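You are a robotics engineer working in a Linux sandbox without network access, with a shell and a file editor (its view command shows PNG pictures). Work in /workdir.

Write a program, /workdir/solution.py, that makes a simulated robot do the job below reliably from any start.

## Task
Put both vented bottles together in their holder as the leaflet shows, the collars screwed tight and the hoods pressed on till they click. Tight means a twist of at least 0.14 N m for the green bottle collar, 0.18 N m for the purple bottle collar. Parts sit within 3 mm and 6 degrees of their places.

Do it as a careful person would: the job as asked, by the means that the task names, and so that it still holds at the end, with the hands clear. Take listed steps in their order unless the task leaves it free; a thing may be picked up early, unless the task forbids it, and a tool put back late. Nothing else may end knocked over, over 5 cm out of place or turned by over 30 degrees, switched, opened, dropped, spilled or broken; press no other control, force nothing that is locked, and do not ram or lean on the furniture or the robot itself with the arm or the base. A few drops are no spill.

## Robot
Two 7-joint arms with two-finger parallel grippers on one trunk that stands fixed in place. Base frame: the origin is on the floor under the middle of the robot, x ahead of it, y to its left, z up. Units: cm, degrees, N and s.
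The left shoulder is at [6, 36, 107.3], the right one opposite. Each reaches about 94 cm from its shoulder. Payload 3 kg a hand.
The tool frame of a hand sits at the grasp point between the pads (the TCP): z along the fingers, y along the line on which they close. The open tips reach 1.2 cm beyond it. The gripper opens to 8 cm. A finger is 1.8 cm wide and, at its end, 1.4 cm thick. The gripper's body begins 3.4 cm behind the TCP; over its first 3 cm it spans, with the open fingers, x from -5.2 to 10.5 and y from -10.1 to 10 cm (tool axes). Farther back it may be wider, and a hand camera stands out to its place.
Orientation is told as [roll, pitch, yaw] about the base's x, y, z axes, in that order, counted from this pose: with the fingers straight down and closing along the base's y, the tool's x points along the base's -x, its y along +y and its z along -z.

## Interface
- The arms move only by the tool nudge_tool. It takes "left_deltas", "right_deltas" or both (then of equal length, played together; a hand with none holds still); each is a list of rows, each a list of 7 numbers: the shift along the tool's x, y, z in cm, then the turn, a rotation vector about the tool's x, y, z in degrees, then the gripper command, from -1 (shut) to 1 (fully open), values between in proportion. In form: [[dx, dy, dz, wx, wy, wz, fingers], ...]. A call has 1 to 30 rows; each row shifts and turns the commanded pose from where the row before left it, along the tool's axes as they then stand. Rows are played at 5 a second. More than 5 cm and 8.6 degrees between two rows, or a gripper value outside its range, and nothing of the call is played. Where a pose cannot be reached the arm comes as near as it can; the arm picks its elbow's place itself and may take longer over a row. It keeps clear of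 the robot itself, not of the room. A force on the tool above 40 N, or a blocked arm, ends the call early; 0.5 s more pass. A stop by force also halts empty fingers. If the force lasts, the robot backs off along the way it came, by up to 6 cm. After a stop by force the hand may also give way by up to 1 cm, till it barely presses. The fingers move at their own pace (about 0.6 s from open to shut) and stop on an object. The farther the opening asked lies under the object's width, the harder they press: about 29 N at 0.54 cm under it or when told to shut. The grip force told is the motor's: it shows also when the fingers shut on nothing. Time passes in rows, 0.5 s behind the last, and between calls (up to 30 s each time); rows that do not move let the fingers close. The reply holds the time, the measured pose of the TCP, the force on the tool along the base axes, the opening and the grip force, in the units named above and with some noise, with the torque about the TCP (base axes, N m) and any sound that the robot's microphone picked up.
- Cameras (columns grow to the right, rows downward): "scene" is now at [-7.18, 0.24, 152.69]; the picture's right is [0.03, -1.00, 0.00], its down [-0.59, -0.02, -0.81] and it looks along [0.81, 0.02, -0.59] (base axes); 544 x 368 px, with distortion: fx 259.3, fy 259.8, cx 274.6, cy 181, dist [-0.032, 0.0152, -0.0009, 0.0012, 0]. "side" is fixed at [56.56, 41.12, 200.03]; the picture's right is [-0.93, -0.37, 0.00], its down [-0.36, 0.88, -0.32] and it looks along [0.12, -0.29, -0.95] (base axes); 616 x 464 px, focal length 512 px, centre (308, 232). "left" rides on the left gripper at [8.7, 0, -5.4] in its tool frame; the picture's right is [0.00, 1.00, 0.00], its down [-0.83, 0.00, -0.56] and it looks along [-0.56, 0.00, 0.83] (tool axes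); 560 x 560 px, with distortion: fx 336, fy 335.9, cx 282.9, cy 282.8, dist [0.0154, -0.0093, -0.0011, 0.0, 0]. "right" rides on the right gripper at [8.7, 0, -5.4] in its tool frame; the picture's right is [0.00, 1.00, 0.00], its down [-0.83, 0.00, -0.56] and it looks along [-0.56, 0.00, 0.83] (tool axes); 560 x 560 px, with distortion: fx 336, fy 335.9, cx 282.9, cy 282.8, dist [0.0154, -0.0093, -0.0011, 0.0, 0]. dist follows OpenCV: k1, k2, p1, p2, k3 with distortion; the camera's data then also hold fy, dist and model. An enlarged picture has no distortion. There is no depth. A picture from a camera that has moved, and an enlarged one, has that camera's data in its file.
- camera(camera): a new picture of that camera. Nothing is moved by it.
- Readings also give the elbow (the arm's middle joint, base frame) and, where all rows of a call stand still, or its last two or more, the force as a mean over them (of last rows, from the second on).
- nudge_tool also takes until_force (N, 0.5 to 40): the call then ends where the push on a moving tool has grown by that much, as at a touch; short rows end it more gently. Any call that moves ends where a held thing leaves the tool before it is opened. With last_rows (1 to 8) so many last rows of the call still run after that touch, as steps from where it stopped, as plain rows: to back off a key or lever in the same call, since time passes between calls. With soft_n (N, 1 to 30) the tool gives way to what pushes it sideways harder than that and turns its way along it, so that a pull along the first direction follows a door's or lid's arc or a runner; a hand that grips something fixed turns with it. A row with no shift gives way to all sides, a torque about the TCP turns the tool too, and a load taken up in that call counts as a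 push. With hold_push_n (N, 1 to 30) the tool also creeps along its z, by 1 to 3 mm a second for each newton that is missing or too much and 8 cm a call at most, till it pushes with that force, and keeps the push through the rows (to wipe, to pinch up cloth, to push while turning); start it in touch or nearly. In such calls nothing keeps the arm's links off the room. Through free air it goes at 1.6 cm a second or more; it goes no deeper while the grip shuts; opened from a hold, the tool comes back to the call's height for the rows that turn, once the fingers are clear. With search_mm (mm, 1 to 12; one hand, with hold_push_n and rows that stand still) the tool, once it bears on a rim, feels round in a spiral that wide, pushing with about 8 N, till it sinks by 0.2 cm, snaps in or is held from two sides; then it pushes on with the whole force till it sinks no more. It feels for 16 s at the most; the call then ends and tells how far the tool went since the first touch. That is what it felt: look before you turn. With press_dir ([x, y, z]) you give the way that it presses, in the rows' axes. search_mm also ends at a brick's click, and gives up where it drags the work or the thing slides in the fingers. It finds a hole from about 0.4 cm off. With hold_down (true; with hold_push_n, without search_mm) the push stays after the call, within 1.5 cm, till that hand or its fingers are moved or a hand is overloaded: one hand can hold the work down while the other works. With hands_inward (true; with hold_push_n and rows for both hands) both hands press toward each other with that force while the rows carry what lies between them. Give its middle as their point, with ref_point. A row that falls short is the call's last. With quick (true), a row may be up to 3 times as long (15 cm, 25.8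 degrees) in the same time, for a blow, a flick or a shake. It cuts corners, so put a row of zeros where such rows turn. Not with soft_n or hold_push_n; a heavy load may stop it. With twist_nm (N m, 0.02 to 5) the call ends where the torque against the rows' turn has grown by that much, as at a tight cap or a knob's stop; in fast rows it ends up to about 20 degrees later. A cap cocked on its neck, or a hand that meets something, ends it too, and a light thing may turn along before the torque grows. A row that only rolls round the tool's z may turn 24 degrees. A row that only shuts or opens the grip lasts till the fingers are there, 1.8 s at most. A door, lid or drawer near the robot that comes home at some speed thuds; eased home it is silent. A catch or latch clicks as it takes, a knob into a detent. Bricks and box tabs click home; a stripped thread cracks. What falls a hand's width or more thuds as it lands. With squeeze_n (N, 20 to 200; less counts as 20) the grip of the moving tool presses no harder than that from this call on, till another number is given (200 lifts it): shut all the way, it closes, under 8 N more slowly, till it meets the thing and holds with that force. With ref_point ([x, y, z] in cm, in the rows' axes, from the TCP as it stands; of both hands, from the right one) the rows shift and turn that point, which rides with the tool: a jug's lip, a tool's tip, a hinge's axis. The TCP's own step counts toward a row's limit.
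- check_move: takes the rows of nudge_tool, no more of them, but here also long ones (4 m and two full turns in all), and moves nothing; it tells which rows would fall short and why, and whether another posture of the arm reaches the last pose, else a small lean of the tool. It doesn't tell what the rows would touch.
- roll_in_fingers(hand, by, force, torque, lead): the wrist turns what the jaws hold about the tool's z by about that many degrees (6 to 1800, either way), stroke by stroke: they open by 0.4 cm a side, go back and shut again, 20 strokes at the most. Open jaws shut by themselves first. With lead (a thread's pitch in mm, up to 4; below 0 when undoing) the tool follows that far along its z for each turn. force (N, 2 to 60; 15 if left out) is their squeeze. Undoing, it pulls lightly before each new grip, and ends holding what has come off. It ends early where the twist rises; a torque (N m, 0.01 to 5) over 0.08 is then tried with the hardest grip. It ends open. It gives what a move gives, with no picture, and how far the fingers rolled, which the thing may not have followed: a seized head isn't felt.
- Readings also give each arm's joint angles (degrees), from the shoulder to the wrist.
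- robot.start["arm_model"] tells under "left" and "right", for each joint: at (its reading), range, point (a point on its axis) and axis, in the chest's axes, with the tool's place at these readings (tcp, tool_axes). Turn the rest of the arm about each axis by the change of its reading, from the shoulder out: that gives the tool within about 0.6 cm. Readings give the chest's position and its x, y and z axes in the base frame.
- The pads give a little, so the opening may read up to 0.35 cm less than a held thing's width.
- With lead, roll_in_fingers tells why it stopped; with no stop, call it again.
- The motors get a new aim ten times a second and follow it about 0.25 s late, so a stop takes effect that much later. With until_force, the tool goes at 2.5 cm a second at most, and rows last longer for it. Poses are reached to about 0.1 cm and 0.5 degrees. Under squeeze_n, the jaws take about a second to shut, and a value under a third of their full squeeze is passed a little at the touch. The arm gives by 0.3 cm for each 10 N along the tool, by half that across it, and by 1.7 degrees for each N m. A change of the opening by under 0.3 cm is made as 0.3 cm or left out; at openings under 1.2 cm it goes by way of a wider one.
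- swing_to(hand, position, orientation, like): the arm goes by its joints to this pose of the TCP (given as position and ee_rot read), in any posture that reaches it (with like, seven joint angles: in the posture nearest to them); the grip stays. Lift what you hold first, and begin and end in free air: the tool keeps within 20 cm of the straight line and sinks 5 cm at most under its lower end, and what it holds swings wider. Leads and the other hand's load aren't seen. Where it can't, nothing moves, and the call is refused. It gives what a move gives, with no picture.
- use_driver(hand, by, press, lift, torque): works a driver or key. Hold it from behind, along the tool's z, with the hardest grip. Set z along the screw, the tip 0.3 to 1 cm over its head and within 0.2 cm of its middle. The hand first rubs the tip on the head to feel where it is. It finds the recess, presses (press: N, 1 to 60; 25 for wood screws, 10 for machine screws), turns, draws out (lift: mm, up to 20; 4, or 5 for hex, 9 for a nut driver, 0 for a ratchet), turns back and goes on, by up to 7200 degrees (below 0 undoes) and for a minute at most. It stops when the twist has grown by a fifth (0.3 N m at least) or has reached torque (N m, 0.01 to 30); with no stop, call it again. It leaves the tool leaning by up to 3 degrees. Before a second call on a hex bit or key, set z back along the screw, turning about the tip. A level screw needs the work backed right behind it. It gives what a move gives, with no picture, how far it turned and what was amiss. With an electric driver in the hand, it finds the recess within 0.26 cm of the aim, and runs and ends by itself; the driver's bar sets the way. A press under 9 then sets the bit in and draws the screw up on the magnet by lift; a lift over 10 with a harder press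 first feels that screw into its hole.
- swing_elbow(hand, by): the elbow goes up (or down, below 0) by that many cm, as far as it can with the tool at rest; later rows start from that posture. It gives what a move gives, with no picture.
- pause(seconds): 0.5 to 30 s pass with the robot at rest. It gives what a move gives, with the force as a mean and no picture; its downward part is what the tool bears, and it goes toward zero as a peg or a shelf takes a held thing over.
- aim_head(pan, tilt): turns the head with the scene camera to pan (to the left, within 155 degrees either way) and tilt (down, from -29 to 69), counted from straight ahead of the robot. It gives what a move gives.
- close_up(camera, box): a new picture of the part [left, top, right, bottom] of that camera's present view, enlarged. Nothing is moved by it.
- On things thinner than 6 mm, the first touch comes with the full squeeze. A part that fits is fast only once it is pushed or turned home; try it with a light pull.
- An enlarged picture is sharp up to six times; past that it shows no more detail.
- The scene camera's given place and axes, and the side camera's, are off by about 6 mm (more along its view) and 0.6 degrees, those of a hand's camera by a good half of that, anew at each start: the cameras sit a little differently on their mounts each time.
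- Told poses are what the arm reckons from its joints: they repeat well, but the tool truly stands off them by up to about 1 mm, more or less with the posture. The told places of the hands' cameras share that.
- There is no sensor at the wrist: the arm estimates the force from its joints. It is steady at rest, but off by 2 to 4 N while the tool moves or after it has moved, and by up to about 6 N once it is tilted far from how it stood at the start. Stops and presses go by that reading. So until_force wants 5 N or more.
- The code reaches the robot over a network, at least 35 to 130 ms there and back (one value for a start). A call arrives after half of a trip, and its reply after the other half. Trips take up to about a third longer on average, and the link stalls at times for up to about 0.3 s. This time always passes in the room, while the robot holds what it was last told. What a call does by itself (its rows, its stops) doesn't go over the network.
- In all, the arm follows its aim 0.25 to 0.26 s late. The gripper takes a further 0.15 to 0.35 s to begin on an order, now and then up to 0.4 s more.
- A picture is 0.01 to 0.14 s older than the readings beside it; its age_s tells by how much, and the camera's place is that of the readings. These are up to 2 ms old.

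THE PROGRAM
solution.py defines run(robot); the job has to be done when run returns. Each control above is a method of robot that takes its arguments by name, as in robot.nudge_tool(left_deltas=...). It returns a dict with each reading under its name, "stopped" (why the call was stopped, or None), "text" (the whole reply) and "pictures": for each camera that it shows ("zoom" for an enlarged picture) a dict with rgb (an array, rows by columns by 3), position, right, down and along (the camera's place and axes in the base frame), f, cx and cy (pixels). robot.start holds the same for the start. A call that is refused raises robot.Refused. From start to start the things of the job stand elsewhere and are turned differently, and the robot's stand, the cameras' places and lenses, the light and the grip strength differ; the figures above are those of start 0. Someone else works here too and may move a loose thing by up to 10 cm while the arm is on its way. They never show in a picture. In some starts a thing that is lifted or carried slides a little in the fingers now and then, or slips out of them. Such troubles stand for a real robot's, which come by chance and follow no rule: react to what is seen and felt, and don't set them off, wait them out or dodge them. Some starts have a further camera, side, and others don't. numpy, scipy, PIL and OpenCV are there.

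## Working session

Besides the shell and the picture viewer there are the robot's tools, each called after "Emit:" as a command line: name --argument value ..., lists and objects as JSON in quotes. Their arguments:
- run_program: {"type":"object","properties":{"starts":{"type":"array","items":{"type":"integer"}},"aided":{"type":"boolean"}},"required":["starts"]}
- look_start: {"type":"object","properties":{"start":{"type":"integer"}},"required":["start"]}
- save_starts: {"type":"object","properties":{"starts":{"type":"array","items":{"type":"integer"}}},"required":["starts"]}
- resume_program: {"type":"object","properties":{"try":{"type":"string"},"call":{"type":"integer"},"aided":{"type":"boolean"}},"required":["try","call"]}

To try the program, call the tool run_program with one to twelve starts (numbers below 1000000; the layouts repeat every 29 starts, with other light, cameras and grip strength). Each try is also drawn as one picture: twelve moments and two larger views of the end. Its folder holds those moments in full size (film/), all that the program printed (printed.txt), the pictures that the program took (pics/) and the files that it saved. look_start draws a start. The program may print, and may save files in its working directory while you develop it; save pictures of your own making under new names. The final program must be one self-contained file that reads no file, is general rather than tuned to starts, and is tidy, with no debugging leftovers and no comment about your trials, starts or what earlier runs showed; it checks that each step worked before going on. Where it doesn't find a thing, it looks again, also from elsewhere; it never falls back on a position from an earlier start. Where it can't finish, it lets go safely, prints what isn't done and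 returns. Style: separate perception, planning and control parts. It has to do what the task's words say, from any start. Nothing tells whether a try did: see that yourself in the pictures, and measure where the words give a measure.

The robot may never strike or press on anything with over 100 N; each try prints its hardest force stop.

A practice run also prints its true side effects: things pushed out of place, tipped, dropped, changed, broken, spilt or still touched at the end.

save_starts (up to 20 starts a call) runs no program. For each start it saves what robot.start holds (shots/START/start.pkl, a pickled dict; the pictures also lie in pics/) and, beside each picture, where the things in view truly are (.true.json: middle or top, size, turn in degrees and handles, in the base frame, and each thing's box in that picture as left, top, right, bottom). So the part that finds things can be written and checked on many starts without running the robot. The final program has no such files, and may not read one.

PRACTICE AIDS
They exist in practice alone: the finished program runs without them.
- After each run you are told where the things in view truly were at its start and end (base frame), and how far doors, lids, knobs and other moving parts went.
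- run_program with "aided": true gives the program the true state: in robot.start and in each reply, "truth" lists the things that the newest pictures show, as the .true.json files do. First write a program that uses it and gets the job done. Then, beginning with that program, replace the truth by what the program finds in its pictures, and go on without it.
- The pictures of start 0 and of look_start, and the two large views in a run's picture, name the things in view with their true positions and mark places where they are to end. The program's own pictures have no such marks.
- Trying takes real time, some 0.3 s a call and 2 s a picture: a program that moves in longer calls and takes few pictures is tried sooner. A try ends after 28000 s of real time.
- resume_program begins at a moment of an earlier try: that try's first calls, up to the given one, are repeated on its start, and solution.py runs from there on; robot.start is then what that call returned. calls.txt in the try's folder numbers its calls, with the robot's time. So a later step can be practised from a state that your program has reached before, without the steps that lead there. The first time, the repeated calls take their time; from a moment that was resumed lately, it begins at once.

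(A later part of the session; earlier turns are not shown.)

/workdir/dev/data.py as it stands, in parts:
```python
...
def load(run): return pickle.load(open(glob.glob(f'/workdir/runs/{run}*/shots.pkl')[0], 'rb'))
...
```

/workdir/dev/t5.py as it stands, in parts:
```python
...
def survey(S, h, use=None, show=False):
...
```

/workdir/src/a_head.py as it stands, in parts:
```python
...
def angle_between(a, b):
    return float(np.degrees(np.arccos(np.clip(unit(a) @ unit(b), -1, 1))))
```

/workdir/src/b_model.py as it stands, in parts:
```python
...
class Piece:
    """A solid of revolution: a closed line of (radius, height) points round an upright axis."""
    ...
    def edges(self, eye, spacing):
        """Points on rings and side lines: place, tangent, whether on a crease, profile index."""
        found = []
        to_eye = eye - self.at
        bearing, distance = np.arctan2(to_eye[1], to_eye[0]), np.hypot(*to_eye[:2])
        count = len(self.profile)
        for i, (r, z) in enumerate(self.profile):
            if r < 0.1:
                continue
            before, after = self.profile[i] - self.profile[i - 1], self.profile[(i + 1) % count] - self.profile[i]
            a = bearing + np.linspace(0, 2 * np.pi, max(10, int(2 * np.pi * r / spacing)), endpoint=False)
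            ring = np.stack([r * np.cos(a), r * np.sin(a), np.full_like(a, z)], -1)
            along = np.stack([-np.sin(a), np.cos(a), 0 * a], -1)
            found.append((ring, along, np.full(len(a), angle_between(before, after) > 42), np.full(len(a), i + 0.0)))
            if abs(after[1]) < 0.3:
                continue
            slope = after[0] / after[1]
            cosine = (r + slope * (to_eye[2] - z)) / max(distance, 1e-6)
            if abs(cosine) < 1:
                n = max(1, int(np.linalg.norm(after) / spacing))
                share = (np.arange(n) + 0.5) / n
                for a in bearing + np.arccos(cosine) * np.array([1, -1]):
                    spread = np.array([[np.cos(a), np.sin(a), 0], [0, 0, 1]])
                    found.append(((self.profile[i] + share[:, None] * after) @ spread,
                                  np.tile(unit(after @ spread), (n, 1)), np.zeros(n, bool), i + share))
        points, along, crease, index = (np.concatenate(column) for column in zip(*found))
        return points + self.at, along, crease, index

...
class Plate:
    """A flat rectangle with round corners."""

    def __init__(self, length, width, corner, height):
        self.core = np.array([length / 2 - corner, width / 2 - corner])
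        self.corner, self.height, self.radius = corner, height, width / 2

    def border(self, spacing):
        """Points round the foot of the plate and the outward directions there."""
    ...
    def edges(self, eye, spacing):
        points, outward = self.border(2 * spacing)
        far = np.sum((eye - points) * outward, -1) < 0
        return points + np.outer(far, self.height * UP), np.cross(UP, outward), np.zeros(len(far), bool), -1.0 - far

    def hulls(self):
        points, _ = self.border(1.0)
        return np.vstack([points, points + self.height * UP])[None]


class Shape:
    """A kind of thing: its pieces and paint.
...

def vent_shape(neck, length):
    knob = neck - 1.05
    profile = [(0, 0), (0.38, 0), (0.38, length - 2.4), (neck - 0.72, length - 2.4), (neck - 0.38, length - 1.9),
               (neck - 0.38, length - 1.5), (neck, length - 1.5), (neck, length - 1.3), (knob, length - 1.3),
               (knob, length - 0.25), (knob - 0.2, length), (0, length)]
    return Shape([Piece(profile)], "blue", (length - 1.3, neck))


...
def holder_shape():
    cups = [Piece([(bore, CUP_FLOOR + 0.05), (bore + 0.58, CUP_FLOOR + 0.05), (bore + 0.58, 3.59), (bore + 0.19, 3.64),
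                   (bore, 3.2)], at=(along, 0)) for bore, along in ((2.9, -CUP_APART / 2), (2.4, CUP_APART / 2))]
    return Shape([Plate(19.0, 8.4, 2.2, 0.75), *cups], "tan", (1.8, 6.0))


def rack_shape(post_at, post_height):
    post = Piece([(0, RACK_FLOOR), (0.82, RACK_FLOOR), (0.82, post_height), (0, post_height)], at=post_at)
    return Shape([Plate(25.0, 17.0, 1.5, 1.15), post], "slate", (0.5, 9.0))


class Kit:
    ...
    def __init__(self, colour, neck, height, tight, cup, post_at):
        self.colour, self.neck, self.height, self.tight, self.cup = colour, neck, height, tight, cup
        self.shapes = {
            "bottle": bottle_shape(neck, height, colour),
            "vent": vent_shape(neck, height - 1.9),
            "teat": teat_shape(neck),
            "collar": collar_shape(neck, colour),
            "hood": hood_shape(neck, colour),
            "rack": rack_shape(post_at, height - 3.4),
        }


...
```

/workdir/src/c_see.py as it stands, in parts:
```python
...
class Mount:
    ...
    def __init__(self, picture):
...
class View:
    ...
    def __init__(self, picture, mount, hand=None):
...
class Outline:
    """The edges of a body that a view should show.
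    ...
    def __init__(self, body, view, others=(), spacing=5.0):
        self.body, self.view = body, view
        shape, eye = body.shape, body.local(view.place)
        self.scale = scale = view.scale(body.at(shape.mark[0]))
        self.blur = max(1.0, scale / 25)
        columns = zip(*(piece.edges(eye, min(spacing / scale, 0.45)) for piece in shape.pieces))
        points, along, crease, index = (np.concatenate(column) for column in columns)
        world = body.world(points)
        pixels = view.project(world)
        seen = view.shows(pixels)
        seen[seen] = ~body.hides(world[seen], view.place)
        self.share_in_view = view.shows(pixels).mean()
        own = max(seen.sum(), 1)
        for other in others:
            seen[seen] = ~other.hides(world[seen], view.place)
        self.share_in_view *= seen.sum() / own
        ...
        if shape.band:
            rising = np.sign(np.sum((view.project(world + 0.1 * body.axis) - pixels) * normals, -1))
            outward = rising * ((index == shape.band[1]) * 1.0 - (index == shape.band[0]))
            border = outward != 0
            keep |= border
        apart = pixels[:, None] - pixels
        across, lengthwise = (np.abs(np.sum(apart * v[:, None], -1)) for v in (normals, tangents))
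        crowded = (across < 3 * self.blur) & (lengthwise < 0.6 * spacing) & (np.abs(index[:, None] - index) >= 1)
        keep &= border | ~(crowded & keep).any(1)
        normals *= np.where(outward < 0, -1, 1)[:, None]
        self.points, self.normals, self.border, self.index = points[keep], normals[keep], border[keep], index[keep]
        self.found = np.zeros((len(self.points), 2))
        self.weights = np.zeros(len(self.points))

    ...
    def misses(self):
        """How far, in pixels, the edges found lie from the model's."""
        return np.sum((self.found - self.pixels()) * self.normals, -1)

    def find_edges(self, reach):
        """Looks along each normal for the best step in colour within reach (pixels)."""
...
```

View /workdir/dev/out/s.png

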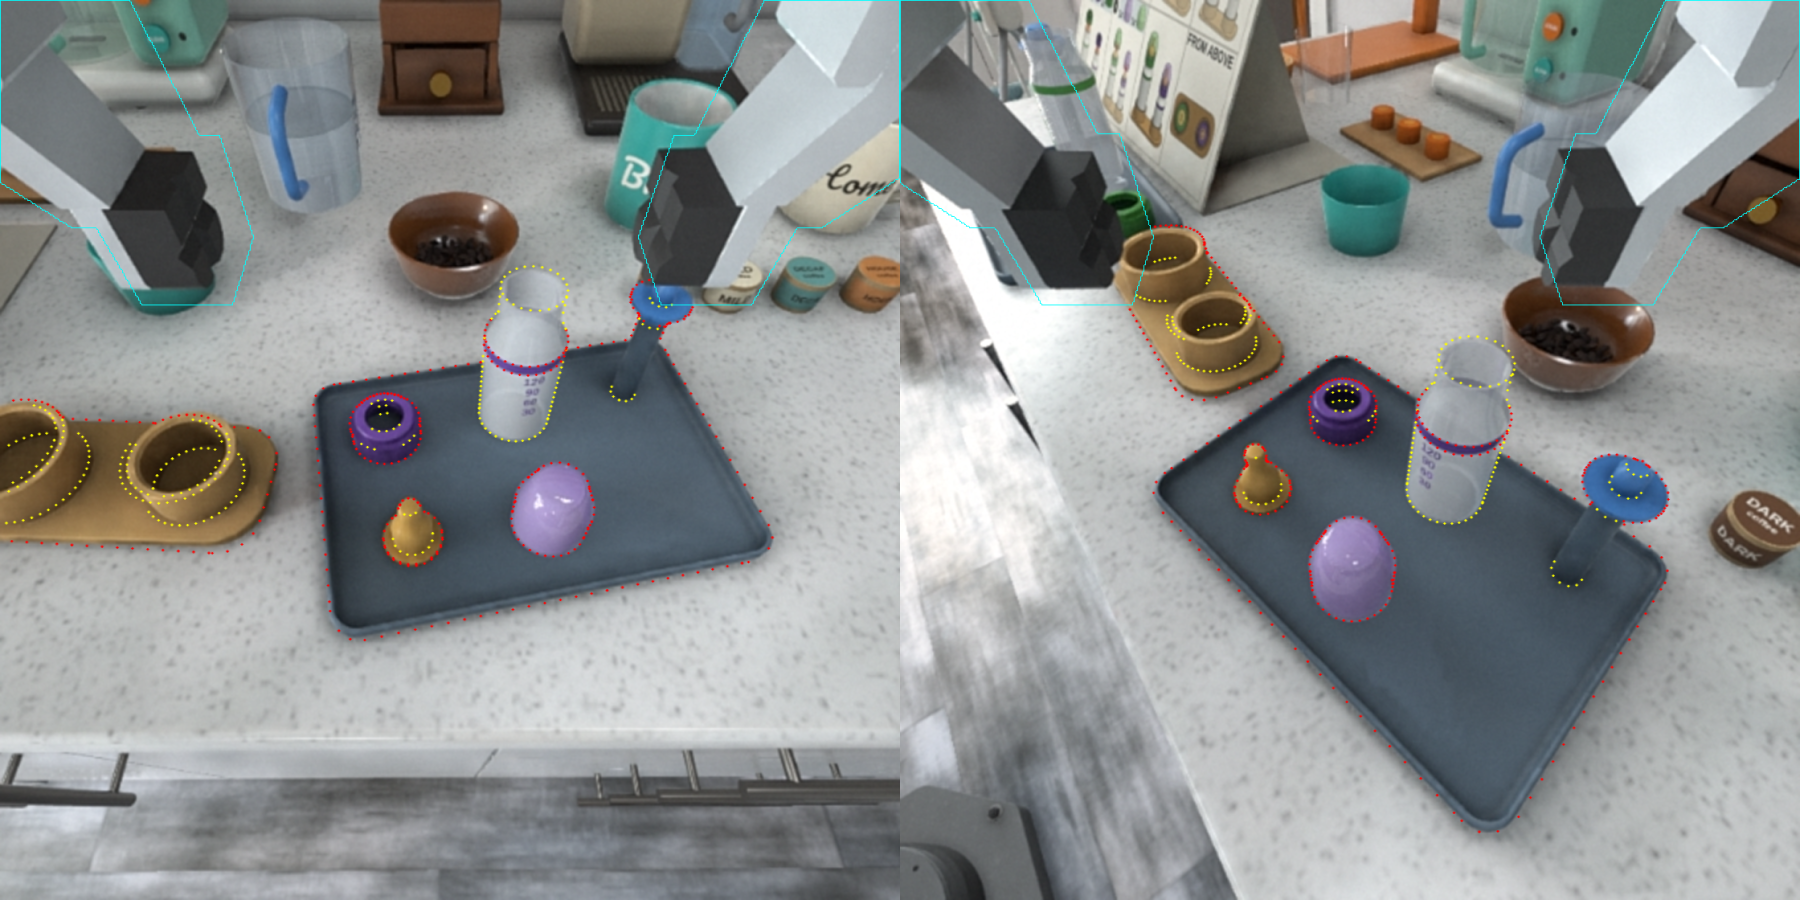

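```bash
cd /workdir; python - <<'EOF'
s=open('src/b_model.py').read()
s=s.replace('''        """Points on rings and side lines: place, tangent, whether on a crease, profile index."""''','''        """Points on rings and side lines: place, tangent, rank (2 contour, 1 crease, 0 neither), profile index."""''')
s=s.replace('''            found.append((ring, along, np.full(len(a), angle_between(before, after) > 42), np.full(len(a), i + 0.0)))
''','''            sight = np.stack([distance * np.cos(a - bearing) - r, np.full_like(a, to_eye[2] - z)], -1)
            contour = (sight @ (before[::-1] * [1, -1])) * (sight @ (after[::-1] * [1, -1])) < 0
            found.append((ring, along, np.where(contour, 2, angle_between(before, after) > 42), np.full(len(a), i + 0.0)))
''').replace("np.zeros(n, bool), i + share","np.full(n, 2), i + share").replace("points, along, crease, index = (np","points, along, rank, index = (np").replace("along, crease, index\n","along, rank, index\n")
s=s.replace("np.zeros(len(far), bool), -1.0 - far","np.zeros(len(far), int), -1.0 - far")
s=s.replace('''def vent_shape(neck, length):
    knob = neck - 1.05
    profile = [(0, 0), (0.38, 0), (0.38, length - 2.4), (neck - 0.72, length - 2.4), (neck - 0.38, length - 1.9),
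               (neck - 0.38, length - 1.5), (neck, length - 1.5), (neck, length - 1.3), (knob, length - 1.3),
               (knob, length - 0.25), (knob - 0.2, length), (0, length)]
    return Shape([Piece(profile)], "blue", (length - 1.3, neck))
''','''def vent_shape(neck, length, tube):
    """The vent, with its tube or, where that is hidden, without."""
    knob = neck - 1.05
    stem = [(0, 0), (0.38, 0), (0.38, length - 2.4)] if tube else [(0, length - 2.4)]
    head = [(neck - 0.72, length - 2.4), (neck - 0.38, length - 1.9), (neck - 0.38, length - 1.5), (neck, length - 1.5),
            (neck, length - 1.3), (knob, length - 1.3), (knob, length - 0.25), (knob - 0.2, length), (0, length)]
    return Shape([Piece(stem + head)], "blue", (length - 1.3, neck))
''').replace('''            "vent": vent_shape(neck, height - 1.9),
''','''            "vent": vent_shape(neck, height - 1.9, tube=False),
            "bare vent": vent_shape(neck, height - 1.9, tube=True),
''')
s=s.replace('''    def __init__(self, length, width, corner, height):''','''    def __init__(self, length, width, corner, height, inset=0.0):''').replace("self.corner, self.height, self.radius = corner, height, width / 2","self.corner, self.height, self.inset, self.radius = corner, height, inset, width / 2")
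s=s.replace('''        return points + np.outer(far, self.height * UP), np.cross''','''        points = np.where(far[:, None], points + self.height * UP, points - self.inset * outward)
        return points, np.cross''').replace('''        points, _ = self.border(1.0)
        return np.vstack([points, points + self.height * UP])[None]''','''        points, outward = self.border(1.0)
        return np.vstack([points - self.inset * outward, points + self.height * UP])[None]''')
s=s.replace("Plate(19.0, 8.4, 2.2, 0.75)","Plate(19.0, 8.2, 2.4, 0.75, 0.1)").replace("Plate(25.0, 17.0, 1.5, 1.15)","Plate(25.0, 17.0, 1.5, 1.15, 0.4)")
open('src/b_model.py','w').write(s)
s=open('src/c_see.py').read()
s=s.replace("crease","rank").replace("keep = border | rank","keep = border | (rank > 0)")
s=s.replace("keep &= border | ~(crowded & keep).any(1)","keep &= border | ~(crowded & keep & (rank + border >= rank[:, None])).any(1)")
open('src/c_see.py','w').write(s)
EOF
cat > dev/t6.py <<'EOF'
exec(open('/workdir/dev/t5.py').read().split("if __name__")[0])
acc = {}
for st in (3, 4, 5):
    S = load(f'017_start{st}')
    for h in ('left', 'right'):
        m, V, B = survey(S, h, use=(6,0,1,2,3,4,5) if 0 else None)
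        for k in ('holder', 'rack'):
            for v in V:
                o = Outline(B[k], v, [b for b in B.values() if b is not B[k]])
                if len(o.points) < 10: continue
                o.find_edges(4); ms = o.misses(); pl = B[k].shape.pieces[0]
                q = np.abs(o.points[:, :2]) - pl.core; zone = np.where((q > 0).all(1), 'corner', np.where(q[:, 0] > 0, 'end', 'side'))
                for z, i, x, w in zip(zone, o.index, ms/o.scale, o.weights):
                    if i < 0 and w > 0.5: acc.setdefault((k, z, 'top' if i == -2 else 'foot'), []).append(x)
for k in sorted(acc): print(k, np.percentile(acc[k], [25, 50, 75]))
EOF
python dev/t6.py
```

```text
l mount [-0.34  0.37  0.02] dz 0.07 Q [0.88 0.89 0.82 0.67 0.26 0.73 0.63 0.68 0.67] E [-0.4  0.7 -0.8  1.  -1.1  0.9 -0.1  0.7 -1.2  1.1 -1.   1.7 -1.2  1.1] t 0 1 5 2
r mount [ 0.02 -0.1   0.2 ] dz -0.05 Q [0.84 0.86 0.85 0.61 0.78 0.69 0.55 0.78 0.63] E [-0.5 -1.1 -1.  -1.2 -1.2 -1.  -0.3 -1.4 -1.1 -0.7 -1.3 -0.8 -1.6 -0.6] t 0 1 4 2
l mount [-0.01  0.37 -0.78] dz 0.01 Q [0.59 0.42 0.62 0.17 0.51 0.77 0.66 0.71 0.61] E [-0.5 -0.4 -0.2  0.2 -0.6 -0.9  0.3 -0.4 -0.5 -0.4 -0.9 -0.2 -1.3 -0.3] t 0 1 6 2
r mount [-0.11  0.23  0.75] dz 0.06 Q [0.75 0.63 0.83 0.53 0.79 0.68 0.53 0.74 0.59] E [-0.3  0.6 -0.1 -0.3  0.1  0.1  0.7 -0.8  0.4  0.2 -0.2 -0.3  0.5  0.2] t 0 1 4 2
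l mount [-0.05  0.26  0.76] dz 0.10 Q [0.74 0.62 0.69 0.46 0.   0.5  0.6  0.64 0.46] E [-0.8  1.4 -1.1  0.9 -0.5  0.6 -0.2  1.2 -1.2  0.7 -1.4  1.1 -3.1  0.4] t 0 1 6 2
r mount [-0.35  0.08  0.08] dz 0.00 Q [0.84 0.92 0.89 0.65 0.86 0.66 0.56 0.79 0.62] E [ 0.3 -0.8 -0.6 -0.4 -0.5 -0.8  1.  -0.6 -0.  -0.8  0.3 -0.9 -0.1 -0.8] t 0 1 5 2
('holder', np.str_('corner'), 'foot') [-0.14  0.01  0.11]
('holder', np.str_('corner'), 'top') [-0.19 -0.1   0.02]
('holder', np.str_('end'), 'foot') [-0.03 -0.    0.04]
('holder', np.str_('end'), 'top') [-0.07 -0.05 -0.02]
('holder', np.str_('side'), 'foot') [0.03 0.07 0.1 ]
('holder', np.str_('side'), 'top') [0.03 0.05 0.08]
('rack', np.str_('corner'), 'foot') [0.04 0.18 0.29]
('rack', np.str_('corner'), 'top') [-0.04 -0.01  0.02]
('rack', np.str_('end'), 'foot') [0.12 0.16 0.21]
('rack', np.str_('end'), 'top') [-0.06 -0.02  0.  ]
('rack', np.str_('side'), 'foot') [0.09 0.22 0.27]
('rack', np.str_('side'), 'top') [-0.02 -0.    0.01]
```

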